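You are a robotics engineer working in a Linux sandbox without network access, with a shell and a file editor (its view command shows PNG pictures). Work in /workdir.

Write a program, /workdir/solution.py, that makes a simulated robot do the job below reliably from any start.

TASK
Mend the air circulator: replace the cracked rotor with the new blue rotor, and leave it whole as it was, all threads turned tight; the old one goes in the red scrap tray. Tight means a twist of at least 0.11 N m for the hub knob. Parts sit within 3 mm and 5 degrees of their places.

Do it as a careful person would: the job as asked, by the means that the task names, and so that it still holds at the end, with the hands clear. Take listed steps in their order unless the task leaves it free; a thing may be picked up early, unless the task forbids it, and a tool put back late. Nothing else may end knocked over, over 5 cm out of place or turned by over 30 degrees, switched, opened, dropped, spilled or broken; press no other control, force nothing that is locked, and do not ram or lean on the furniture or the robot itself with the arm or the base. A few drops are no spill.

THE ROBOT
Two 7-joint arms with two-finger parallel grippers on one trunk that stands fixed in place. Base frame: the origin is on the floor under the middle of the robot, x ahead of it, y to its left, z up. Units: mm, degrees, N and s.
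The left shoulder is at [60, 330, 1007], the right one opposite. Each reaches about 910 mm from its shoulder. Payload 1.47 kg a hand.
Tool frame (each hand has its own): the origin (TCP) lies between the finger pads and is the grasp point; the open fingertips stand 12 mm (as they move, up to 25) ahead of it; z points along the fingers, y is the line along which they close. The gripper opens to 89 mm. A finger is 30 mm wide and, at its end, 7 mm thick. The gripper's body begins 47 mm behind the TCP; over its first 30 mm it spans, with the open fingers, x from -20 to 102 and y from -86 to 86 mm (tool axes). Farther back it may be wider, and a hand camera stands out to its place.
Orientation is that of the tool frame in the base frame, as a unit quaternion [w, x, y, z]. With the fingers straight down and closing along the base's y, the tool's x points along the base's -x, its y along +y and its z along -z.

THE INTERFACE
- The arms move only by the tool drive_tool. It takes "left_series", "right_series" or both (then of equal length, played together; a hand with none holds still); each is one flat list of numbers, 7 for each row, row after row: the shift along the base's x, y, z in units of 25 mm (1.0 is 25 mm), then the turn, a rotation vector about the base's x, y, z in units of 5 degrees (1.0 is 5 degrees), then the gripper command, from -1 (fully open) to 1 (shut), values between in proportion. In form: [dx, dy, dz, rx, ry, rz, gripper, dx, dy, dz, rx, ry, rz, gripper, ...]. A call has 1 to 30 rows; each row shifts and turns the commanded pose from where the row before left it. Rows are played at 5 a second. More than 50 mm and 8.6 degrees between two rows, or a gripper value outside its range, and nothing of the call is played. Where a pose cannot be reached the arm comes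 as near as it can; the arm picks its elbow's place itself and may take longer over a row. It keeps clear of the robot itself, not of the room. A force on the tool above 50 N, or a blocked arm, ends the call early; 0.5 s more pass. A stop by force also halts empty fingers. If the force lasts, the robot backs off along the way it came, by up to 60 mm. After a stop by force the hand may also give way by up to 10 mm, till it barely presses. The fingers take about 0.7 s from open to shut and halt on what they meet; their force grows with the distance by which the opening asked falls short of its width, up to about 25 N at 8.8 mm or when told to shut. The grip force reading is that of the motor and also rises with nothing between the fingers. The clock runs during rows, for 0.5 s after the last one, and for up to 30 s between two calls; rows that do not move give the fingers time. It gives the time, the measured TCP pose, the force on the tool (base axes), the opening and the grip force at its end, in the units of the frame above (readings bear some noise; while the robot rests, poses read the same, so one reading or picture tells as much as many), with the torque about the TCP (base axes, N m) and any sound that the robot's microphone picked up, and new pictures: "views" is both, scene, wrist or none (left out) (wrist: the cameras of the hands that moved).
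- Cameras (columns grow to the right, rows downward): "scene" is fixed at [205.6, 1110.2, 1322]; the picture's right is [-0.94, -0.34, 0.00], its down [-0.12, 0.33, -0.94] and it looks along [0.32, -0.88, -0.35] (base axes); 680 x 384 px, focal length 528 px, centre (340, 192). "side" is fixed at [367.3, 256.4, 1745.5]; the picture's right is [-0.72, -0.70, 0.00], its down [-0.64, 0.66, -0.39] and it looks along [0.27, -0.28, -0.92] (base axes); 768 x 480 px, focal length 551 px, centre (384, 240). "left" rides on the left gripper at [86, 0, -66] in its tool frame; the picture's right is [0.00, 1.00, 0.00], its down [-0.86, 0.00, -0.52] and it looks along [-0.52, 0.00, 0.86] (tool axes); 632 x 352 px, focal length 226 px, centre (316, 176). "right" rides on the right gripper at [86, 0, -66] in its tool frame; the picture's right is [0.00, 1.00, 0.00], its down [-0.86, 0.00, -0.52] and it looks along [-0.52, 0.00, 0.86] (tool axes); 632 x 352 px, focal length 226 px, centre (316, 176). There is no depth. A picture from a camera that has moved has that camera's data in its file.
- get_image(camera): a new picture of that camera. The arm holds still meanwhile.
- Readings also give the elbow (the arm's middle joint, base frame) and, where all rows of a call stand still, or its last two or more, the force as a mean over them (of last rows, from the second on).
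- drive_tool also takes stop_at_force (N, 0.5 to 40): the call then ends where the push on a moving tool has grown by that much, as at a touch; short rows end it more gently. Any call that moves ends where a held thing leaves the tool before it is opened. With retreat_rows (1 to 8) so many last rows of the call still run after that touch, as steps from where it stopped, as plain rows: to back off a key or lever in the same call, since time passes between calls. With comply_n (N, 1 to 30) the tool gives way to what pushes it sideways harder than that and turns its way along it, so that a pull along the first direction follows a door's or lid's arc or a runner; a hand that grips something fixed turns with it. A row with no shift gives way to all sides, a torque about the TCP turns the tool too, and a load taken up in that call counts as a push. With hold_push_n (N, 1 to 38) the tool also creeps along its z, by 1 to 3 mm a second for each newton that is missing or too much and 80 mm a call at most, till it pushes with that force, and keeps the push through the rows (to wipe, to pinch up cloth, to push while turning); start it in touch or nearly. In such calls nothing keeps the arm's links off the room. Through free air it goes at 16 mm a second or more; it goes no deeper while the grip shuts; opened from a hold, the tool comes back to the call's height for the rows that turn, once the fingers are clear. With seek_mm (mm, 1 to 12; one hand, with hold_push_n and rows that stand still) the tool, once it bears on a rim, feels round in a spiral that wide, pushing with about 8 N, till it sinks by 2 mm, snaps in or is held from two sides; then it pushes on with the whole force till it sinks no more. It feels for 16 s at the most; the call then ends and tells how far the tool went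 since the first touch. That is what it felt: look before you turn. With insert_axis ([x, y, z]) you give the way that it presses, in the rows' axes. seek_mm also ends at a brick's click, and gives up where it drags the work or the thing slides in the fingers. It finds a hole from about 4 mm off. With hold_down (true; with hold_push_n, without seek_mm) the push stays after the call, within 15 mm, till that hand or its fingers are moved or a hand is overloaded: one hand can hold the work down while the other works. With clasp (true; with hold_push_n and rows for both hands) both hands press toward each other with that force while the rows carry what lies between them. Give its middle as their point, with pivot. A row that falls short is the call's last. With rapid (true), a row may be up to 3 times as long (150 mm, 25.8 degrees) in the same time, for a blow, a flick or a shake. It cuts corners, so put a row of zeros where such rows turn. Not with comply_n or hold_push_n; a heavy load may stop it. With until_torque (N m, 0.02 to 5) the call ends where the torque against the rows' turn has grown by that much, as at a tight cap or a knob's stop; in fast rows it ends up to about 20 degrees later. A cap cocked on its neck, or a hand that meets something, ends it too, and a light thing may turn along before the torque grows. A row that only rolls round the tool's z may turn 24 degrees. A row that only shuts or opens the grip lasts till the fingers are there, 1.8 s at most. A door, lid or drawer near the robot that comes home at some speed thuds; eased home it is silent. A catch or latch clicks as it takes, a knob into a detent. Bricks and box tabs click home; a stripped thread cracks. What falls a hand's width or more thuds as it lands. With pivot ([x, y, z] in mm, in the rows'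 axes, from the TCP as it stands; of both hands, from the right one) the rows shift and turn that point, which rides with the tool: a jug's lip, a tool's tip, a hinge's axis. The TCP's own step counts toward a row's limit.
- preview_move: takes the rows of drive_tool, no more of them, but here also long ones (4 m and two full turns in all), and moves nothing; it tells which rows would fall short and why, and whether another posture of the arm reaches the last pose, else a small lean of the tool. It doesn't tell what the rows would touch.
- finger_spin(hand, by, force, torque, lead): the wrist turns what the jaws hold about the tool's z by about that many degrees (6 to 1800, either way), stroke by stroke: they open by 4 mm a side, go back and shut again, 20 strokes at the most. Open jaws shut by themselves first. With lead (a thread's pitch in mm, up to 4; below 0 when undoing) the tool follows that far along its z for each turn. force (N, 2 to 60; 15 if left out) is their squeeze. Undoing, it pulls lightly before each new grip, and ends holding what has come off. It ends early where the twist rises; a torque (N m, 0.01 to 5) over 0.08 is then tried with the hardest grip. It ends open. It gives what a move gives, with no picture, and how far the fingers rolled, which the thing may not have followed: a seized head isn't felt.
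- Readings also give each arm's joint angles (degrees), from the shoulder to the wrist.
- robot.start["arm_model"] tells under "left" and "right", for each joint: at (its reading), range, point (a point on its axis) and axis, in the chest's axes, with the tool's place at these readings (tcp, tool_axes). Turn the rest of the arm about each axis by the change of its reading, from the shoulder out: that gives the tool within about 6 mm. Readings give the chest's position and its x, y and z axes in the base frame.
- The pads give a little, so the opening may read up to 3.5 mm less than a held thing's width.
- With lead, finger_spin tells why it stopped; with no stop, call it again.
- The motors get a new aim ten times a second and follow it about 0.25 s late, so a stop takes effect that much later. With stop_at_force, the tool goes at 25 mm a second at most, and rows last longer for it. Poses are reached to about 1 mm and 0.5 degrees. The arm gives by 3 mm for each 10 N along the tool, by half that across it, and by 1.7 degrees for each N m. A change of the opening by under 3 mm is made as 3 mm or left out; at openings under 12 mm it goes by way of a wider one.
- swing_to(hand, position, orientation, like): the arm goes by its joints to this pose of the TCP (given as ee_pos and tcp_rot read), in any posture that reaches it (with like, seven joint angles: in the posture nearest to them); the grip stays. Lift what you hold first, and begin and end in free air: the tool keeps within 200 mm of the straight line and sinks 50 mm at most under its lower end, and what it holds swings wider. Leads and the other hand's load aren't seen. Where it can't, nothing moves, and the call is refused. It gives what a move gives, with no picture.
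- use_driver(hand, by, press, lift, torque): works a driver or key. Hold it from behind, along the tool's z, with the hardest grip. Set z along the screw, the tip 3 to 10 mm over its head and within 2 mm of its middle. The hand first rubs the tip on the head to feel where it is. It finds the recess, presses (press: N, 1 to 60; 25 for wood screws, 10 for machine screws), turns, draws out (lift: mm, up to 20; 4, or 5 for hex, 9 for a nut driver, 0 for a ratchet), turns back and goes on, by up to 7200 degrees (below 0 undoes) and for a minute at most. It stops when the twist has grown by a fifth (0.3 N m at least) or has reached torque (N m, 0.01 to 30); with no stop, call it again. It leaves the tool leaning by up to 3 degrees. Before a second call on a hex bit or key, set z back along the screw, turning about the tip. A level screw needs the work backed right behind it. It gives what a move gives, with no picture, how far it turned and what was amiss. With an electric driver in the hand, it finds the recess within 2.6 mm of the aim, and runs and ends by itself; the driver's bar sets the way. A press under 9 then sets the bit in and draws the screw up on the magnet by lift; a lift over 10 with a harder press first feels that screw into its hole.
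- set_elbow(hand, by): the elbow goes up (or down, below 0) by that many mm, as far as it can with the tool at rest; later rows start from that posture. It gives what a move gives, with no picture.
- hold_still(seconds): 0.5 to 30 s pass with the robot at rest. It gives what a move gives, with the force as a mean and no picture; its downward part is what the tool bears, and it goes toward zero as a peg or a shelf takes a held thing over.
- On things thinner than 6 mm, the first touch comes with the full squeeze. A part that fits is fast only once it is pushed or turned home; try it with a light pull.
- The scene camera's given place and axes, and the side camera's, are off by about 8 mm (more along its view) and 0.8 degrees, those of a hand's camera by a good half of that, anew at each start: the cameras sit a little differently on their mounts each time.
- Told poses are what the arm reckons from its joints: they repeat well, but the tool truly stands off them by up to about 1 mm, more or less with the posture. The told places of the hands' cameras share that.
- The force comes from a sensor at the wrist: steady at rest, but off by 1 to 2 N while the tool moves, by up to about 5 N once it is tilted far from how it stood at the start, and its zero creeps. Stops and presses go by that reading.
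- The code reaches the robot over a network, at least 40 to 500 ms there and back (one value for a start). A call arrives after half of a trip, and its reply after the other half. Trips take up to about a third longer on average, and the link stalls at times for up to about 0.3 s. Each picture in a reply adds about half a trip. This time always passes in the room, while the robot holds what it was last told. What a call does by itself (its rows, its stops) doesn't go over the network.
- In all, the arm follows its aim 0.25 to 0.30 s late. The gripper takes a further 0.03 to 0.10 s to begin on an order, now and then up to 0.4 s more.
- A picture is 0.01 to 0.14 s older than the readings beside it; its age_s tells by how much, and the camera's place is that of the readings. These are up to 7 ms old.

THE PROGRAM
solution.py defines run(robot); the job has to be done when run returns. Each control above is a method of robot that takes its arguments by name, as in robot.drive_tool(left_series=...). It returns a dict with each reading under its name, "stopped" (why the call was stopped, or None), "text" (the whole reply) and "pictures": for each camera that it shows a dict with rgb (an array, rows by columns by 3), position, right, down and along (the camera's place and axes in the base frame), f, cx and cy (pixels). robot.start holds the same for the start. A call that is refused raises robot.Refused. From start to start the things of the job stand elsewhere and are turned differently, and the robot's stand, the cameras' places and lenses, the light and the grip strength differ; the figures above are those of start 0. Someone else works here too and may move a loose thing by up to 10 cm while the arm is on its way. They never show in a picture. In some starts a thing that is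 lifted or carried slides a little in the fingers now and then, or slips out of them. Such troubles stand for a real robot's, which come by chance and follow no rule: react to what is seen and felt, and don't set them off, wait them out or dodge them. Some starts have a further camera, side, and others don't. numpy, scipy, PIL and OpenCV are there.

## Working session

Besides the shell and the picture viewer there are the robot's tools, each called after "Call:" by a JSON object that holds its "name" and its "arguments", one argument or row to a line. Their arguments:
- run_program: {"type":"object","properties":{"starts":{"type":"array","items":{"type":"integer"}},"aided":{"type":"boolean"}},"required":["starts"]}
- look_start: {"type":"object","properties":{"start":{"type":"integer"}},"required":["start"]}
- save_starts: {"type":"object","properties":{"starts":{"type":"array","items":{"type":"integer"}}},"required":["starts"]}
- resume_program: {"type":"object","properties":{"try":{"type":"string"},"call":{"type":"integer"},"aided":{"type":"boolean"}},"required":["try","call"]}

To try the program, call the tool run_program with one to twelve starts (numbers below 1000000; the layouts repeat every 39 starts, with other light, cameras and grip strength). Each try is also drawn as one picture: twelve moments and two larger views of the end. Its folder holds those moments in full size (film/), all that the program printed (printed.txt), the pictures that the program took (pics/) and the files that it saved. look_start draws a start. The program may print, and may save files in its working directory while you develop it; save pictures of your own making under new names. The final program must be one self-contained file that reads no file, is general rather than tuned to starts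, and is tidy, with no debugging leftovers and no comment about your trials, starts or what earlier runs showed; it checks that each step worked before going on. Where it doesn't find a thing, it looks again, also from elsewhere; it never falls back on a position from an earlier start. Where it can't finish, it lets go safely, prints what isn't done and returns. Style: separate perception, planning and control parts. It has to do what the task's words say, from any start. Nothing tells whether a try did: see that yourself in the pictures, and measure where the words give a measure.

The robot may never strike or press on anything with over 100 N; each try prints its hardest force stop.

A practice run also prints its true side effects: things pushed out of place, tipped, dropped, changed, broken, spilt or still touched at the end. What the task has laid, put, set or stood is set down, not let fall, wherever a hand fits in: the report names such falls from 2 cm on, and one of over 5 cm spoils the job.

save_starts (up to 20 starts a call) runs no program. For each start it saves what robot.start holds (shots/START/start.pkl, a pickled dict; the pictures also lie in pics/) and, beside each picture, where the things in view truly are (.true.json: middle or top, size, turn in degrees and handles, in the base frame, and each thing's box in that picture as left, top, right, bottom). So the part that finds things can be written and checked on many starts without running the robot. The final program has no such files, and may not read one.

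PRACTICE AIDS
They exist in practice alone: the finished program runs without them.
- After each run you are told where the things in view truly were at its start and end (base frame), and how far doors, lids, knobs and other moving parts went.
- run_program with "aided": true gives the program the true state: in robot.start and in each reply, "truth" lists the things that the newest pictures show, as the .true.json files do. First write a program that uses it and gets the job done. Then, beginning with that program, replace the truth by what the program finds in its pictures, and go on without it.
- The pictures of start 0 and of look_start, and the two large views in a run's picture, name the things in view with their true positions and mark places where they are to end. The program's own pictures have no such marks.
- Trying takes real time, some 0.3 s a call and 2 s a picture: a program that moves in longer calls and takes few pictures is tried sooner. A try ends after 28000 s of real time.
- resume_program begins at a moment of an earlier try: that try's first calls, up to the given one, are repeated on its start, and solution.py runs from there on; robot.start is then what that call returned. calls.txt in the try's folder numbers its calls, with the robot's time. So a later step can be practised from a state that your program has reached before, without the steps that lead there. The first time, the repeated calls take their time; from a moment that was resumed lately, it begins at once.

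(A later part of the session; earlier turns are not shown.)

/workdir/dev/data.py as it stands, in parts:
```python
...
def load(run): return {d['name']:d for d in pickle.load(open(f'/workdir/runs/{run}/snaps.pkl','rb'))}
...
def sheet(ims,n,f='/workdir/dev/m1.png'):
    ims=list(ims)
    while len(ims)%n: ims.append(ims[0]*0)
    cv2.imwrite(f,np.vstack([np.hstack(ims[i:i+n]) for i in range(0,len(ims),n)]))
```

```bash
cd /workdir; cat dev/src/b_see.py
```

```text
# ======================================================================================
# Perception: pictures and colours
# ======================================================================================

BOARD_TINT = vec(0.19, 0.16)   # log(G / R) and log(B / G) of the board in white light


def ramp(value, zero, one):
    return np.clip((value - zero) / (one - zero), 0, 1)


# How much a pixel is of each colour, from log(G / R), log(B / G) and the log of its
# brightness against the board.
COLOURS = {
    "board": lambda a, b, v: ramp(b, -0.12, 0.04) * ramp(a, 0.55, 0.4) * ramp(a, -0.3, -0.1),
    "teal": lambda a, b, v: ramp(a, 0.15, 0.42) * ramp(b, 0.13, 0.03),
    "blue": lambda a, b, v: np.maximum(ramp(a, 0.28, 0.48) * ramp(b, 0.04, 0.12) * ramp(v, -0.1, 0.2),
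                                       ramp(v, 0.5, 0.8) * ramp(b, 0.0, 0.05)),
    "tan": lambda a, b, v: ramp(b, -0.12, -0.3) * ramp(a, -0.3, -0.2),
    "wood": lambda a, b, v: ramp(b, -0.1, -0.3) * ramp(a, -0.7, -0.55),
    "red": lambda a, b, v: ramp(a, -0.35, -0.6) * ramp(b, -0.35, -0.25),
    "white": lambda a, b, v: ramp(v, 0.25, 0.65) * ramp(abs(b + 0.05), 0.25, 0.15)
    * ramp(abs(a), 0.3, 0.18),
    "black": lambda a, b, v: ramp(v + a + b, 0.05, -0.35) * ramp(b, -0.4, -0.25),
}


class Camera:
    """What is known about a hand camera: how it sits on its mount, and its colour cast."""

    def __init__(self):
        self.mount = np.zeros(6)
        self.cast = np.zeros(2)


class View:
    """A picture of a hand camera."""

    def __init__(self, picture, camera, tool, opening):
        self.camera, self.tool = camera, tool
        self.rgb = cv2.GaussianBlur(picture["rgb"].astype(np.float32), (0, 0), 0.6)
        self.logs = np.log(self.rgb + 2)
        axes = np.array([picture[name] for name in ("right", "down", "along")]).T
        self.told = Frame(np.array(picture["position"], float),
                          Rotation.from_matrix(axes).as_matrix())
        self.focal, self.centre = picture["f"], vec(picture["cx"], picture["cy"]) - 0.5
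        self.maps = {}
        self.clear = np.ones(self.rgb.shape[:2], np.float32)
        self.clear[:3] = self.clear[-20:] = self.clear[:, :3] = self.clear[:, -3:] = 0
        for corners in box_corners(*hand_boxes(opening)[:2])[:10]:
            hull = cv2.convexHull(self.project(tool.point(corners)).astype(np.float32))
            hull = np.clip(hull, -2000, 2000).astype(np.int32)
            cv2.fillConvexPoly(self.clear, hull, 0)
            cv2.polylines(self.clear, [hull], True, 0, 5)

    def eye(self, mount=None):
        mount = self.camera.mount if mount is None else mount
        return self.told.carry(Frame(mount[:3], rotation(mount[3:])))

    def project(self, points, mount=None):
        local = self.eye(mount).local(points)
        return self.centre + self.focal * local[..., :2] / np.maximum(local[..., 2:], 1.0)

    def hit(self, pixel, height):
        """The point at this height that is seen at this pixel."""
        eye = self.eye()
        ray = eye.axes @ np.append((pixel - self.centre) / self.focal, 1)
        return eye.p + ray * (height - eye.p[2]) / ray[2]

    def tints(self):
        return np.diff(self.logs, axis=2) - self.camera.cast.astype(np.float32)

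    def colour(self, name):
        if "logs" not in self.maps:
            tints, green = self.tints(), self.logs[..., 1]
            board = green[(norm(tints - BOARD_TINT) < 0.13) & (self.clear > 0)]
            usual = np.log(78.0)
            level = np.clip(np.median(board), usual - 0.5, usual + 0.5) if board.size > 3000 else usual
            self.maps["logs"] = tints[..., 0], tints[..., 1], green - level
        if name not in self.maps:
            self.maps[name] = COLOURS[name](*self.maps["logs"]).astype(np.float32)
        return self.maps[name]

    def balance(self, board):
        """Take the camera's colour cast from how the board looks in this picture."""
        grid = np.mgrid[-150:151:15, -420:421:15, 0:1].reshape(3, -1).T
        pixels = self.project(board.point(grid))[None]
        tints = sample(np.diff(self.logs, axis=2), pixels)[sample(self.clear, pixels) > 0.99]
        bluer = tints[tints.sum(axis=1) > np.percentile(tints.sum(axis=1), 25)]
        self.camera.cast = np.median(bluer, axis=0) - BOARD_TINT
        self.maps.clear()


def sample(image, pixels):
    """The image at a 2-D array of pixels; 0 outside of it."""
    pixels = np.clip(pixels, -9, 9999).astype(np.float32)
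    return cv2.remap(image, pixels[..., 0], pixels[..., 1], cv2.INTER_LINEAR)


# ======================================================================================
# Perception: the outlines of things
# ======================================================================================

# A convex piece of a thing. Its outline is an edge with `inside` on its inner side and,
# if given, `outside` on its outer side.
Piece = namedtuple("Piece", "points inside outside", defaults=(None,))
Edges = namedtuple("Edges", "view points normals pixels tried")


def round_piece(centre, profile, inside, outside=None):
    rings = [ring(centre + z * UP, r, 96 if r > 40 else 40) for r, z in profile]
    return Piece(np.vstack(rings), inside, outside)


def placed(pieces, frame):
    return [piece._replace(points=frame.point(piece.points)) for piece in pieces]


BLADE = np.array([(22, -8, 14), (40, -24, 14), (55, -30, 14), (65, -22, 14), (70, -8, 14), (70, 8, 14),
                  (65, 22, 14), (55, 30, 14), (40, 24, 14), (22, 8, 14)], float)


def rotor_pieces(colour):
    return ([Piece(BLADE @ turned(90 * k).T, colour) for k in range(4)]
            + [round_piece(ORIGIN, [(HUB_RADIUS, 0), (HUB_RADIUS, HUB_HEIGHT - 1)], colour),
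               round_piece(ORIGIN, [(HUB_RADIUS - 1, HUB_HEIGHT)], colour, colour),
               round_piece(ORIGIN, [(BORE_RADIUS, HUB_HEIGHT)], None, colour)])


PIECES = {
    "board": [Piece(np.array([(x * BOARD_HALF[0], y * BOARD_HALF[1], 0)
                              for x in (-1, 1) for y in (-1, 1)]), "board", "wood")],
    "tray": [Piece(box_corners(vec(-TRAY_HALF, -TRAY_HALF, 0)[None],
                               vec(TRAY_HALF, TRAY_HALF, TRAY_HEIGHT)[None])[0], "red")],
    "socket": [round_piece(ORIGIN, [(SOCKET_RADIUS, 0), (SOCKET_RADIUS, SOCKET_HEIGHT)], "wood")],
    "guard": [round_piece(ORIGIN, [(BOSS_RADIUS, 44), (BOSS_RADIUS, 56)], "teal"),
              round_piece(ORIGIN, [(RIM_RADIUS, 0), (RIM_RADIUS, RIM_HEIGHT)], "teal")]
    + [round_piece(lug, [(LUG_RADIUS, 0), (LUG_RADIUS, RIM_HEIGHT)], "teal") for lug in LUGS],
    "motor": [round_piece(ORIGIN, [(RIM_RADIUS, 102), (RIM_RADIUS, GUARD_SEAT)], "white")]
    + [round_piece(lug, [(LUG_RADIUS, 96), (LUG_RADIUS, GUARD_SEAT)], "white") for lug in LUGS],
    "peg": [round_piece(ORIGIN, [(8.8, 0), (8.8, PEG_HEAD)], "black")],
    "knob": [round_piece(ORIGIN, [(13.6, 0), (13.6, KNOB_HEIGHT - 1)], "teal")],
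    "new rotor": rotor_pieces("blue"),
    "old rotor": rotor_pieces("tan"),
}


def outline(view, piece, frame):
    """Points along a piece's outline: on the thing, in the picture, and the outward normals."""
    pixels = view.project(frame.point(piece.points))
    order = cv2.convexHull(np.clip(pixels, -1e4, 1e4).astype(np.float32), returnPoints=False)[:, 0]
    order = np.append(order, order[0])
    sides = np.diff(pixels[order], axis=0)
    way = np.append(0, np.cumsum(norm(sides)))
    along = np.linspace(0, way[-1], int(np.clip(way[-1] / 2.5, 16, 200)), endpoint=False)
    side = np.clip(np.searchsorted(way, along, "right") - 1, 0, len(sides) - 1)
    points = np.stack([np.interp(along, way, piece.points[order, k]) for k in range(3)], axis=1)
    normals = sides[side] @ [[0, -1], [1, 0]] / (norm(sides[side])[:, None] + 1e-9)
    pixels = view.project(frame.point(points))
    seen = sample(view.clear, pixels[None])[0] > 0.99
    return points[seen], pixels[seen], normals[seen]


def edge_likeness(view, piece, inner, outer):
    """How well the colours at the inner and outer pixels suit this piece's edge."""
    if piece.inside is None:
        darker = sample(view.logs[..., 1], outer) - sample(view.logs[..., 1], inner)
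        return sample(view.colour(piece.outside), outer) * ramp(darker, 0.15, 0.5)
    inside = view.colour(piece.inside)
    outside = (sample(view.colour(piece.outside), outer) if piece.outside
               else 1 - sample(inside, outer))
    return sample(inside, inner) * outside * sample(view.clear, outer)


def best_shift(view, pieces, frame, reach):
    """The shift in the picture, up to `reach` pixels, at which the outlines suit it best."""
    steps = np.arange(-reach, reach + 0.1, 1.0 if reach < 8 else 1.5)
    shifts = np.stack(np.meshgrid(steps, steps), axis=-1).reshape(-1, 1, 2)
    score = -0.001 * norm(shifts[:, 0])
    for piece in pieces:
        _, pixels, normals = outline(view, piece, frame)
        if len(pixels) and piece.inside != piece.outside:
            inner, outer = pixels - 1.5 * normals, pixels + 1.5 * normals
            likeness = edge_likeness(view, piece, inner + shifts, outer + shifts)
            score = score + likeness.sum(axis=1) / np.sqrt(len(pixels))
    return score.max(), shifts[score.argmax(), 0]


def find_edges(view, pieces, frame, span, shift=0.0):
    """Where the picture shows the outlines, within `span` pixels of where they should be."""
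    steps = np.arange(-span - 2, span + 2.01, 0.25)
    found, tried = [(np.zeros((0, 3)), np.zeros((0, 2)), np.zeros((0, 2)))], 0
    for piece in pieces:
        points, pixels, normals = outline(view, piece, frame)
        if not len(points):
            continue
        across = (pixels + shift)[:, None] + steps[:, None] * normals[:, None]
        colours = sample(view.rgb, across)
        slope = norm(colours[:, 11:-5] - colours[:, 5:-11])
        likeness = edge_likeness(view, piece, across[:, 1:-15], across[:, 15:-1])
        peak = (slope[:, 1:-1] >= slope[:, :-2]) & (slope[:, 1:-1] > slope[:, 2:])
        strength = peak * slope[:, 1:-1] * likeness[:, 1:-1] * (likeness[:, 1:-1] > 0.2)
        rows, best = np.arange(len(points)), strength.argmax(axis=1) + 1
        before, at, after = (slope[rows, best + k] for k in (-1, 0, 1))
        offset = steps[best + 8] + 0.125 * (before - after) / np.minimum(before - 2 * at + after, -1e-6)
        good = strength.max(axis=1) > 5
        found.append((points[good], normals[good], (pixels + shift + offset[:, None] * normals)[good]))
        tried += len(points)
    return Edges(view, *(np.vstack(part) for part in zip(*found)), tried)


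def misfit(edges, frame, mount=None):
    """How many pixels each edge lies off the outline of a thing at `frame`."""
    off = edges.pixels - edges.view.project(frame.point(edges.points), mount)
    return (off * edges.normals).sum(axis=1)


def tamed(misses, scale):
    """Misfits as residuals in which stray edges count little."""
    return np.sign(misses) * scale * np.sqrt(np.log1p((misses / scale) ** 2)) / 0.6


# ======================================================================================
# Perception: fitting and finding things
# ======================================================================================

# `share` is the part of the visible outline that the picture bears out, `count` the
# number of such edge points.
Fit = namedtuple("Fit", "frame share count")
RESTING = vec(20, 20, 0.6, 0.02, 0.02, 10)
NARROWING = ((3.5, 1.5), (2.0, 0.7), (1.5, 0.4))


def fit(view, pieces, guess, reach=4.0, spread=RESTING):
    """Fit a thing's outlines to a picture. It may be `reach` mm from the guess; `spread`
    tells how freely it shifts along and turns about each axis."""
    distance = norm(guess.point(pieces[0].points.mean(axis=0)) - view.eye().p)
    _, shift = best_shift(view, pieces, guess, min(reach * view.focal / distance, 24))
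    change = np.zeros(6)
    for span, scale in NARROWING:
        edges = find_edges(view, pieces, guess.nudged(change), span, shift)
        change = least_squares(lambda c: np.append(tamed(misfit(edges, guess.nudged(c)), scale),
                                                   c / spread), change, max_nfev=15).x
        shift = 0.0
    frame = guess.nudged(change)
    count = int((abs(misfit(edges, frame)) < 0.8).sum())
    return Fit(frame, count / max(edges.tried, 1), count)


def fit_turning(view, pieces, guess, yaws, reach):
    """Fit a thing whose turn is one of `yaws` from the guess."""
    distance = norm(guess.point(pieces[0].points.mean(axis=0)) - view.eye().p)
    pixels = min(reach * view.focal / distance, 10)
    guesses = [guess.carry(upright(ORIGIN, yaw)) for yaw in yaws]
    return fit(view, pieces, max(guesses, key=lambda g: best_shift(view, pieces, g, pixels)[0]), reach)


def plan_map(view, image, frame, half, step):
    """The image laid on the plane of `frame`, and the points of that plane."""
    grid = np.mgrid[-half[0]:half[0] + 1:step, -half[1]:half[1] + 1:step, 0:1]
    points = frame.point(np.moveaxis(grid[..., 0], 0, -1))
    pixels = view.project(points)
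    return sample(image * view.clear, pixels), sample(view.clear, pixels), points


# For a rough search: colour, height, the radii between which it shows, and those of a
# ring that is free of it.
BLOBS = {
    "guard": ("teal", 52, (0, 19), (29, 37)),
    "motor": ("white", 106, (82, 89), (94, 101)),
    "knob": ("teal", 14, (0, 11), (21, 27)),
    "new rotor": ("blue", 14, (0, 66), (78, 88)),
    "old rotor": ("tan", 14, (0, 66), (78, 88)),
    "peg": ("black", 9, (0, 8), (20, 26)),
    "socket": ("wood", 10, (0, 9), (17, 22)),
    "tray": ("red", 16, (0, 80), (135, 150)),
}


def blobs(view, kind, area, half, count=3):
    """The likeliest places of a thing that stands on the plane of `area`."""
    colour, height, inner, outer = BLOBS[kind]
    step = 2 if outer[1] < 110 else 4
    area = area._replace(p=area.p + height * UP)
    image, _, points = plan_map(view, view.colour(colour), area, np.add(half, outer[1]), step)
    radius = norm(np.moveaxis(np.mgrid[-outer[1]:outer[1] + 1:step, -outer[1]:outer[1] + 1:step], 0, -1))
    plus, minus = (((low <= radius) & (radius <= high)).astype(np.float32) for low, high in (inner, outer))
    score = cv2.filter2D(image, -1, plus / plus.sum() - minus / minus.sum())
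    score[(abs(area.local(points)[..., :2]) > half).any(axis=-1)] = 0
    peaks = np.argwhere((score == ndimage.maximum_filter(score, 21)) & (score > 0.2))
    peaks = sorted(map(tuple, peaks), key=lambda peak: -score[peak])[:count]
    return [points[peak] - height * UP for peak in peaks]


def find_board(views):
    """The job board, as the large blue oblong on the table; None if there is none."""
    step, best = 8, (0.0, None)
    grid = abs(np.moveaxis(np.mgrid[-200:201:step, -464:465:step], 0, -1)) - BOARD_HALF
    beyond = grid.max(axis=-1)
    plus, minus = ((low < beyond) & (beyond < high) for low, high in ((-45, -6), (6, 30)))
    for height, yaw in itertools.product(range(660, 841, 12), range(-12, 13, 3)):
        area = upright(vec(560, 0, height), yaw)
        maps = [plan_map(view, view.logs[..., 2] - view.logs[..., 0], area, (520, 760), step)
                for view in views]
        blue, seen = (sum(m[k] for m in maps) for k in (0, 1))
        means = []
        for band in (plus, minus):
            band = band.astype(np.float32) / band.sum()
            means.append(cv2.filter2D(blue, -1, band, borderType=cv2.BORDER_CONSTANT)
                         / np.maximum(cv2.filter2D(seen, -1, band, borderType=cv2.BORDER_CONSTANT),
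                                      0.6 * len(views)))
        score = means[0] - means[1]
        peak = np.unravel_index(score.argmax(), score.shape)
        if score[peak] > max(best[0], 0.3):
            best = score[peak], upright(maps[0][2][peak], yaw)
    return best[1]


def calibrate(camera, sightings, things):
    """Adjust a camera's mount and the frames of resting things to several pictures.
    `things` are (pieces, frame) pairs, `sightings` (view, index of a thing) pairs.
    Gives the frames and, for each sighting, the share of its outline that fits."""
    views = list({id(view): view for view, _ in sightings}.values())
    spread = np.concatenate([[5, 5, 5, 0.6, 0.6, 0.6, 15], np.tile([20, 20, 10], len(things)),
                             np.full(3 * len(views), 0.25)])
    state = np.append(camera.mount, np.zeros(len(spread) - 6))

    def frame_in(state, view, index):
        x, y, yaw = state[7 + 3 * index:][:3]
        sway = 0 if view is None else state[7 + 3 * (len(things) + views.index(view)):][:3]
        return things[index][1].nudged(np.append(vec(x, y, state[6]) + sway, yaw * UP))

    def misses(state):
        return [misfit(e, frame_in(state, *s), state[:6]) for e, s in zip(edges, sightings)]

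    for reach, (span, scale) in zip((13, 4, 0, 0), NARROWING[:1] + NARROWING):
        edges = []
        for view, index in sightings:
            pieces, frame = things[index][0], frame_in(state, view, index)
            edges.append(find_edges(view, pieces, frame, span, best_shift(view, pieces, frame, reach)[1]))
        state = least_squares(lambda s: np.append(tamed(np.concatenate(misses(s)), scale), s / spread),
                              state, x_scale=spread, max_nfev=12).x
        camera.mount = state[:6]
    shares = [(abs(miss) < 0.8).sum() / max(e.tried, 1) for miss, e in zip(misses(state), edges)]
    return [frame_in(state, None, index) for index in range(len(things))], shares
```

```bash
cd /workdir; cat dev/src/c_plan.py dev/src/d_ctrl.py
```

```text
# ======================================================================================
# Planning: reach
# ======================================================================================

SHOULDERS = {"left": vec(60, 330, 1007), "right": vec(60, -330, 1007)}
UPPER_ARM, FOREARM, FOREARM_BEND, WRIST_BACK, WRIST_ASIDE = 297.7, 351.2, 12.7, 247.0, 76.0
Posture = namedtuple("Posture", "stretch bend roll")


def posture(side, pose):
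    """With the elbow up: the span from shoulder to wrist, and the wrist's bend and roll."""
    x, y, z = pose.axes.T
    to_hub = pose.p - WRIST_BACK * z - SHOULDERS[side]
    forearm = to_hub / norm(to_hub)
    for _ in range(5):
        aside = forearm - (forearm @ z) * z
        aside /= norm(aside) + 1e-9
        span = to_hub - WRIST_ASIDE * aside
        stretch = norm(span)
        along = span / stretch
        over = UP - along[2] * along
        cosine = (FOREARM ** 2 + stretch ** 2 - UPPER_ARM ** 2) / (2 * FOREARM * stretch)
        dip = np.arccos(np.clip(cosine, -1, 1)) + np.radians(FOREARM_BEND)
        forearm = np.cos(dip) * along - np.sin(dip) * over / (norm(over) + 1e-9)
    bend = np.degrees(np.arccos(np.clip(forearm @ z, -1, 1)))
    if aside[:2] @ to_hub[:2] < 0 and bend < 90:
        bend = -bend
    return Posture(stretch, bend, angle_of([aside @ x, -aside @ y]))


def strain(side, pose):
    """0 for an easy pose, growing toward the arm's limits, infinite beyond them."""
    stretch, bend, roll = posture(side, pose)
    shares = vec((stretch - 590) / 54, (300 - stretch) / 110, (45 - bend) / 30,
                 (bend - 115) / 35, (abs(roll) - 125) / 45)
    return np.inf if shares.max() > 1 else float((np.maximum(shares, 0) ** 2).sum())


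def unwound(side, pose):
    """The same pose, with its heading counted the way the wrist can turn to it."""
    outward = angle_of(pose.p - WRIST_BACK * pose.axes[:, 2] - SHOULDERS[side])
    return pose._replace(heading=wrap(pose.heading, outward - posture(side, pose).roll))


# ======================================================================================
# Planning: room for the hand
# ======================================================================================

def shell(centre, profile, spacing=5.0):
    """Points on a round thing, from the (radius, height) pairs of its outline."""
    return np.vstack([ring(centre + z * UP, r, max(6, int(2 * np.pi * r / spacing)))
                      for r, z in profile])


def box_shell(half, heights, spacing=8.0):
    edge = np.arange(-half, half, spacing)
    side = np.array([(x, -half, z) for x in edge for z in heights])
    return np.vstack([side @ turned(90 * k).T for k in range(4)])


def lug_shells(heights):
    return [shell(lug, [(LUG_RADIUS, z) for z in heights] + [(6, heights[-1])], 3.0)
            for lug in LUGS]


SHELLS = {
    "motor": np.vstack([box_shell(62, [12], 4.0), shell(ORIGIN, [(8, SHAFT_TOP)]),
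                        shell(ORIGIN, [(52, 25), (52, 45), (40, 60), (58, 76), (75, 81), (80, 91)], 8.0),
                        shell(ORIGIN, [(RIM_RADIUS, 101), (RIM_RADIUS, GUARD_SEAT)])]
                       + lug_shells([96, GUARD_SEAT])),
    "guard": np.vstack([shell(ORIGIN, [(RIM_RADIUS, RIM_HEIGHT), (84, 14), (82, 22), (80, 29),
                                       (70, 33), (55, 37), (40, 41), (BOSS_RADIUS, GUARD_HEIGHT),
                                       (10, GUARD_HEIGHT)])] + lug_shells([RIM_HEIGHT])),
    "rotor": shell(ORIGIN, [(ROTOR_RADIUS, 4), (ROTOR_RADIUS, 18), (55, 18), (38, 18),
                            (HUB_RADIUS, HUB_HEIGHT), (8, HUB_HEIGHT)], 7.0),
    "knob": shell(ORIGIN, [(KNOB_RADIUS, 10), (KNOB_RADIUS, KNOB_HEIGHT), (5, KNOB_HEIGHT)]),
    "peg": shell(ORIGIN, [(PEG_RADIUS, 8), (PEG_RADIUS, PEG_HEAD)], 4.0),
    "socket": shell(ORIGIN, [(SOCKET_RADIUS, 7), (SOCKET_RADIUS, SOCKET_HEIGHT)], 3.0),
    "tray": box_shell(TRAY_HALF, [16, TRAY_HEIGHT]),
}


class Room:
    """What the hand has to keep clear of: things, the board, and the leaflet behind it."""

    def __init__(self, board, things):
        self.board = board
        self.points = np.vstack([place.point(SHELLS[kind]) for kind, place in things])
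        self.top = self.points[:, 2].max()

    def gap(self, pose, opening):
        """The least gap round the hand beyond what it wants; below 0 it does not fit."""
        low, high, wanted = hand_boxes(opening)
        axes = pose.axes
        corners = pose.p + box_corners(low, high) @ axes.T
        x, _, z = np.moveaxis(self.board.local(corners), -1, 0)
        leaflet = (BOARD_HALF[0] + 25 - x) * 0.9 + z * 0.42
        gap = (np.minimum(z, leaflet).min(axis=1) - wanted).min()
        local = (self.points - pose.p) @ axes
        local = local[((local > low.min(0) - 30) & (local < high.max(0) + 30)).all(axis=1)]
        if len(local):
            outside = np.maximum(np.maximum(low[:, None] - local, local - high[:, None]), 0)
            gap = min(gap, (norm(outside).min(axis=1) - wanted).min())
        return min(gap, 25.0)

    def gap_round(self, foot, radius, height=np.inf):
        """The least gap round an upright cylinder."""
        offset = self.points - foot
        aside = np.maximum(norm(offset[:, :2]) - radius, 0)
        over = np.maximum(np.maximum(-offset[:, 2], offset[:, 2] - height), 0)
        return np.hypot(aside, over).min()


# ======================================================================================
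# Planning: the pegs
# ======================================================================================

PEG_OPENING = 31.0
PEG_PITCHES = (0, -10, 10, -17, 15, 20, -24, -30, -36, -42)
Way = namedtuple("Way", "cost poses")


def peg_grip(seat, heading, pitch):
    """The pose that holds by its head a peg that stands on `seat`."""
    pose = Pose(seat, heading, pitch)
    tips = (4.5 + 0.1 * abs(pitch)) * UP + 7 * np.sin(np.radians(pitch)) * bearing(heading)
    return pose.shifted(tips - fingertip(2 * PEG_RADIUS) * pose.axes[:, 2])


def peg_way(side, room, seat, pitch, headings):
    """The best way out with a peg from its seat: grip, just free, aside, and on high."""
    best = Way(np.inf, None)
    for heading in headings:
        grip = unwound(side, peg_grip(seat, heading, pitch))
        effort = strain(side, grip)
        if effort >= best.cost:
            continue
        free = grip.raised(PEG_SHANK + 6)
        fit = min(room.gap(grip, PEG_OPENING), room.gap(free, PEG_OPENING))
        if fit < 0:
            continue
        for back, rise in ((0, 40), (25, 45), (45, 35), (65, 25)):
            aside = free.shifted(rise * UP - back * np.sign(pitch or -1) * bearing(heading))
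            high = aside.at_height(max(room.top + 18 + grip.p[2] - seat[2] + PEG_SHANK, aside.p[2]))
            poses = [grip, free, aside, high]
            cost = max(effort, strain(side, aside), strain(side, high)) + back / 100
            if cost >= best.cost:
                continue
            path = [free.toward(aside, s) for s in (0.5, 1)]
            path += [aside.toward(high, s) for s in np.linspace(0, 1, 7)[1:-1]]
            gap = min(min(room.gap(pose, PEG_OPENING),
                          room.gap_round(seat + pose.p - grip.p - PEG_SHANK * UP, PEG_RADIUS,
                                         PEG_SHANK + PEG_HEAD) - 5) for pose in path)
            cost += max(0, 1 - gap / 8) ** 2 + max(0, 1 - fit / 2) ** 2
            if gap >= 0 and cost < best.cost:
                best = Way(cost, poses)
    return best


# ======================================================================================
# Planning: where to look from
# ======================================================================================

PARKING = {"left": Pose(vec(380, 480, 1110), 0, 25), "right": Pose(vec(380, -450, 1110), 0, 25)}


def view_pose(side, room, target, distance, turn, pitch):
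    """A pose whose camera sees `target` from about this far, above the fingers in the
    picture. `turn` is the heading, counted from the way out from the shoulder."""
    outward = angle_of(target - SHOULDERS[side])
    best, least = None, np.inf
    for back, nearer, less in itertools.product((0, 30, 60, 100), (0, 35, 70, 105, -40, -80),
                                                (1, 0.85, 0.7)):
        cost = back / 100 + abs(nearer) / 120 + (1 - less) * 2
        if cost >= least:
            continue
        pose = Pose(target, outward + turn * less, pitch)
        sight = Pose(target, pose.heading, pitch - CAMERA_LEAN + 6).axes[:, 2]
        pose = pose.shifted(-(distance + back) * sight - pose.axes @ CAMERA_AT
                            - nearer * bearing(outward))
        cost += strain(side, pose)
        above = pose.at_height(max(pose.p[2], room.top + 50))
        if cost < least and strain(side, above) < np.inf and all(
                room.gap(pose.toward(above, share), 89) > 15 for share in (0, 0.33, 0.67)):
            best, least = unwound(side, pose), cost
    return best


# ======================================================================================
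# Control: one arm
# ======================================================================================

OPEN = 89.0
ELBOW_UP = [0, 0, 0, 100, 0, 80, 0]


class Arm:
    """Moves one hand to poses, and keeps its latest readings."""

    def __init__(self, robot, side):
        self.robot, self.side = robot, side
        self.mount = np.zeros(6)
        self.reply = robot.start
        self.opening = self.width
        self.adopt()

    def reading(self, name):
        return np.array(self.reply[f"{self.side}_{name}"], float)

    @property
    def frame(self):
        w, x, y, z = self.reading("tcp_rot")
        return Frame(self.reading("ee_pos"), Rotation.from_quat([x, y, z, w]).as_matrix())

    @property
    def width(self):
        return float(self.reading("width"))

    def heard(self, sound):
        return any(line.startswith("heard") and sound in line
                   for line in self.reply["text"].splitlines())

    def adopt(self):
        """Take the measured pose as the commanded one."""
        self.aim = self.frame
        self.pose = unwound(self.side, Pose.nearest(self.aim))

    def call(self, name, **arguments):
        try:
            self.reply = getattr(self.robot, name)(**arguments)
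        except self.robot.Refused as refusal:
            raise Trouble(f"{name} was refused: {refusal}") from refusal
        return self.reply["stopped"] or ""

    def swing(self, pose):
        x, y, z, w = Rotation.from_matrix(pose.axes).as_quat()
        stopped = self.call("swing_to", hand=self.side, position=pose.p.tolist(),
                            orientation=[w, x, y, z], like=ELBOW_UP)
        self.adopt()
        if stopped:
            raise Trouble(stopped)

    def rows_through(self, poses, pace):
        """The rows that lead through these poses; the last becomes the commanded pose."""
        rows = []
        for pose in poses:
            pose = unwound(self.side, pose)
            turn = np.hypot(pose.heading - self.pose.heading, pose.pitch - self.pose.pitch)
            count = int(np.ceil(max(norm(pose.p - self.aim.p) / pace, turn / 8, 1)))
            start = self.aim
            slack = rotation_vector(start.axes @ self.pose.axes.T)
            for share in np.arange(1, count + 1) / count:
                axes = rotation(slack * (1 - share)) @ self.pose.toward(pose, share).axes
                step = Frame(start.p + share * (pose.p - start.p), axes)
                rows.append([*(step.p - self.aim.p) / 25,
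                             *rotation_vector(step.axes @ self.aim.axes.T) / 5])
                self.aim = step
            self.pose = pose
        return rows

    def drive(self, poses=(), opening=None, rest=0, pace=35.0, **options):
        """Go through poses, then rest for some rows. Tells whether a touch ended it."""
        if opening is not None:
            self.opening = opening
        grip = float(np.clip(1 - 2 * self.opening / OPEN, -1, 1))
        rows = self.rows_through(poses, pace) + [[0.0] * 6] * rest
        for first in range(0, len(rows), 30):
            series = [float(x) for row in rows[first:first + 30] for x in (*row, grip)]
            stopped = self.call("drive_tool", **{f"{self.side}_series": series}, **options)
            if stopped:
                break
        if stopped or "comply_n" in options or "hold_push_n" in options:
            self.adopt()
        if "left the tool" in stopped:
            raise Slipped(f"the {self.side} hand lost what it held")
        if stopped and "as much as was asked" not in stopped and "seek_mm" not in options:
            raise Trouble(stopped)
        return bool(stopped)

    def move(self, *poses, opening=None, pace=35.0, within=2.0):
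        """Go through free air, and make up for what the arm is off at the end."""
        self.drive(poses, opening, pace=pace)
        for _ in range(3):
            off = self.frame.p - self.aim.p
            if norm(off) < within:
                self.aim = self.aim._replace(p=self.aim.p + 0.3 * off)
                return
            self.aim = self.frame
            self.drive(poses[-1:], pace=pace)
        if norm(self.frame.p - self.aim.p) > 3:
            self.adopt()
            raise Trouble(f"the {self.side} arm does not get to its pose")
```

```bash
cd /workdir; cat dev/data.py dev/collect.py dev/t4.py
```

```text
import pickle,glob,sys,time
sys.path.insert(0,'/workdir/dev')
exec(''.join(open(f).read() for f in sorted(glob.glob('/workdir/dev/src/[a-z]_*.py'))))
np.set_printoptions(precision=2,suppress=True,linewidth=170)
S22=[46,47,54,57,61,67,75,79,95,98,118,130]
def load(run): return {d['name']:d for d in pickle.load(open(f'/workdir/runs/{run}/snaps.pkl','rb'))}
def truth(L):
    t={x['name']:x for d in L.values() for x in d['truth']}; sc=t['scrap']; a=sc['yaw']+90
    f=lambda n: upright(vec(*t[n]['centre'][:2],742),t[n]['yaw']+90)
    return dict(fan=f('cracked rotor'),new=f('new blue rotor'),board=upright(vec(*sc['top'][:2],742)-70*bearing(a)-335*bearing(a+90),a),tray=vec(*sc['top'][:2],742))
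def views(L):
    cams={'left':Camera(),'right':Camera()}
    return cams,{n:View(d,cams[d['side']],Frame(*d['tool']),d['width']) for n,d in L.items()}
def fan_pieces(): return placed(PIECES['guard'],upright(GUARD_SEAT*UP))+[p for g in LUGS for p in placed(PIECES['peg'],upright(g+PEG_SEAT*UP))]
def draw(v,items,S=4,half=(120,80),c=None,tag=''):
    c=v.project(items[0][1].point(items[0][0][0].points.mean(0))) if c is None else c
    x0=int(np.clip(c[0]-half[0],0,632-2*half[0])); y0=int(np.clip(c[1]-half[1],0,352-2*half[1]))
    im=cv2.resize(v.rgb[y0:y0+2*half[1],x0:x0+2*half[0],::-1].astype(np.uint8),None,fx=S,fy=S,interpolation=cv2.INTER_CUBIC)
    px=lambda q:(int((q[0]-x0+.5)*S),int((q[1]-y0+.5)*S))
    for pieces,fr in items:
        for p in pieces:
            for q in outline(v,p,fr)[1]: cv2.circle(im,px(q),0,(0,0,255),2)
        for q in find_edges(v,pieces,fr,2).pixels: cv2.circle(im,px(q),0,(0,255,255),2)
    cv2.putText(im,tag,(5,22),0,.7,(0,255,255),2)
    return im
def sheet(ims,n,f='/workdir/dev/m1.png'):
    ims=list(ims)
    while len(ims)%n: ims.append(ims[0]*0)
    cv2.imwrite(f,np.vstack([np.hstack(ims[i:i+n]) for i in range(0,len(ims),n)]))
import pickle
def run(robot):
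    L,R=Arm(robot,'left'),Arm(robot,'right'); LOG=[]; ERR=[]
    def snap(a,name):
        r=robot.get_image(camera=a.side); d=dict(r['pictures'][a.side]); d.update(name=name,tool=tuple(a.frame),width=a.width,truth=r['truth'],side=a.side); LOG.append(d)
        ERR.append(np.round(a.frame.p-a.pose.p,1).tolist()); return {t['name']:t for t in r['truth']}
    def tframe(t,z): return upright(vec(*t['centre'][:2],z),t['yaw']+90)
    L.swing(Pose(vec(380,380,1130),0,35)); R.swing(Pose(vec(430,-250,1130),0,35))
    t=snap(R,'s1'); t.update(snap(L,'l1')); R.move(Pose(vec(430,-50,1130),0,35)); t.update(snap(R,'s2'))
    fan=tframe(t['cracked rotor'],742); sc=t['scrap']; a=sc['yaw']+90; board=upright(vec(*sc['top'][:2],742)-70*bearing(a)-335*bearing(a+90),a)
    new=tframe(t['new blue rotor'],742)
    room=Room(board,[('motor',fan),('guard',fan.carry(upright(GUARD_SEAT*UP))),('rotor',new),('tray',board.carry(upright(vec(70,335,0))))])
    L.move(PARKING['left'])
    for i,(turn,pitch) in enumerate(((0,28),(75,10),(145,5),(-75,10),(-145,5))):
        pose=view_pose('right',room,fan.point(vec(0,0,130)),230,turn,pitch)
        if pose: R.move(R.pose.at_height(max(R.pose.p[2],1000))); R.move(pose.at_height(max(pose.p[2],1000))); R.move(pose); snap(R,f'f{i}')
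    for i,(turn,pitch) in enumerate(((-140,0),(-90,0),(100,0))):
        pose=view_pose('right',room,board.point(vec(-135,-200,15)),250,turn,pitch)
        if pose: R.move(R.pose.at_height(max(R.pose.p[2],1000))); R.move(pose.at_height(max(pose.p[2],1000))); R.move(pose); snap(R,f'k{i}')
    R.move(R.pose.at_height(max(R.pose.p[2],1000))); R.move(PARKING['right'])
    for i,(turn,pitch) in enumerate(((0,28),(80,5),(140,5),(-80,5))):
        pose=view_pose('left',room,new.point(vec(0,0,25)),190,turn,pitch)
        if pose: L.move(L.pose.at_height(max(L.pose.p[2],1000))); L.move(pose.at_height(max(pose.p[2],1000))); L.move(pose); snap(L,f'n{i}')
    pickle.dump(LOG,open('snaps.pkl','wb')); open('log.txt','w').write(str(ERR))
from data import *
ims=[]; CAL={}
for s in S22:
    L=load(f'022_start{s}'); T=truth(L); cams,V=views(L); t0=time.time()
    b=find_board([V['s1'],V['s2']]); V['s1'].balance(b); V['l1'].balance(b)
    f=fit(V['s2'],PIECES['board'],b,15,vec(20,20,20,.02,.02,5)); b=f.frame
    print(s,'board',b.p-T['board'].p,round(b.yaw-T['board'].yaw,1),round(f.share,2),round(time.time()-t0,1),end=' ')
    P=fan_pieces(); c=blobs(V['s1'],'guard',b._replace(p=b.p+GUARD_SEAT*UP),BOARD_HALF)
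    f=max((fit_turning(V['s1'],P,upright(q-GUARD_SEAT*UP),range(-60,60,4),6) for q in c),key=lambda f:f.count); print('fan',len(c),f.frame.p-T['fan'].p,round(f.frame.yaw-T['fan'].yaw,1),round(f.share,2))
    names=[n for n in V if n[0] in 'fk']
    fr,sh=calibrate(cams['right'],[(V[n],0) for n in names],[(P,f.frame)])
    print('    ',cams['right'].mount,fr[0].p-T['fan'].p,round(fr[0].yaw-T['fan'].yaw,1),np.array(sh),round(time.time()-t0,1))
    CAL[s]=cams['right'].mount,tuple(fr[0]),cams['right'].cast,cams['left'].cast
    if s in(46,54): ims+=[draw(V[n],[(P,fr[0])]) for n in('f0','f1','k0')]
sheet(ims,2); pickle.dump(CAL,open('cal22.pkl','wb'))
```

```bash
cd /workdir; cat > dev/t5.py <<'E'
from data import *
ims=[]
for s in (46,57):
    L=load(f'022_start{s}')
    for n in ('s1','f0','k0','n0','n1','l1'):
        if n in L: ims.append(L[n]['rgb'][:,:,::-1].copy())
sheet(ims,3)
E
cd dev; python t5.py; nproc; cat ../shots/0/pics/*side.true.json | head -60
```

```text
2
{"time_s": 0.0, "things": [{"name": "circulator motor", "centre": [685.0, -179.0, 807.0], "size": [205.0, 205.0, 131.0], "yaw": -93.0, "tilt": 0, "foot_top_z": [742.0, 873.0], "box": [383, 128, 491, 234]}, {"name": "new blue rotor", "centre": [508.0, 117.0, 757.0], "size": [142.0, 142.0, 30.0], "yaw": 53.0, "tilt": 0, "foot_top_z": [742.0, 772.0], "box": [343, 314, 422, 393]}, {"name": "wire guard", "centre": [685.0, -179.0, 878.0], "size": [205.0, 205.0, 57.0], "yaw": -93.0, "tilt": 0, "foot_top_z": [850.0, 907.0], "box": [383, 122, 493, 221]}, {"name": "hub knob", "centre": [671.0, -178.0, 873.0], "size": [28.0, 28.0, 22.0], "yaw": -93.0, "tilt": 0, "foot_top_z": [862.0, 884.0]}, {"name": "guard peg", "centre": [774.0, -184.0, 858.0], "size": [19.0, 19.0, 34.0], "yaw": -93.0, "tilt": 0, "foot_top_z":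 [841.0, 875.0], "box": [389, 120, 399, 134]}, {"name": "guard peg", "centre": [624.0, -85.0, 858.0], "size": [19.0, 19.0, 34.0], "yaw": -93.0, "tilt": 0, "foot_top_z": [841.0, 875.0], "box": [410, 204, 422, 218]}, {"name": "guard peg", "centre": [613.0, -265.0, 858.0], "size": [19.0, 19.0, 34.0], "yaw": -93.0, "tilt": 0, "foot_top_z": [841.0, 875.0], "box": [481, 145, 493, 159]}, {"name": "cracked rotor", "centre": [671.0, -178.0, 847.0], "size": [142.0, 142.0, 30.0], "yaw": -93.0, "tilt": 0, "foot_top_z": [832.0, 862.0], "box": [395, 136, 469, 200]}, {"name": "scrap", "top": [715.0, 263.0, 746.0], "size": [174.0, 174.0], "yaw": -91.0}]}
```

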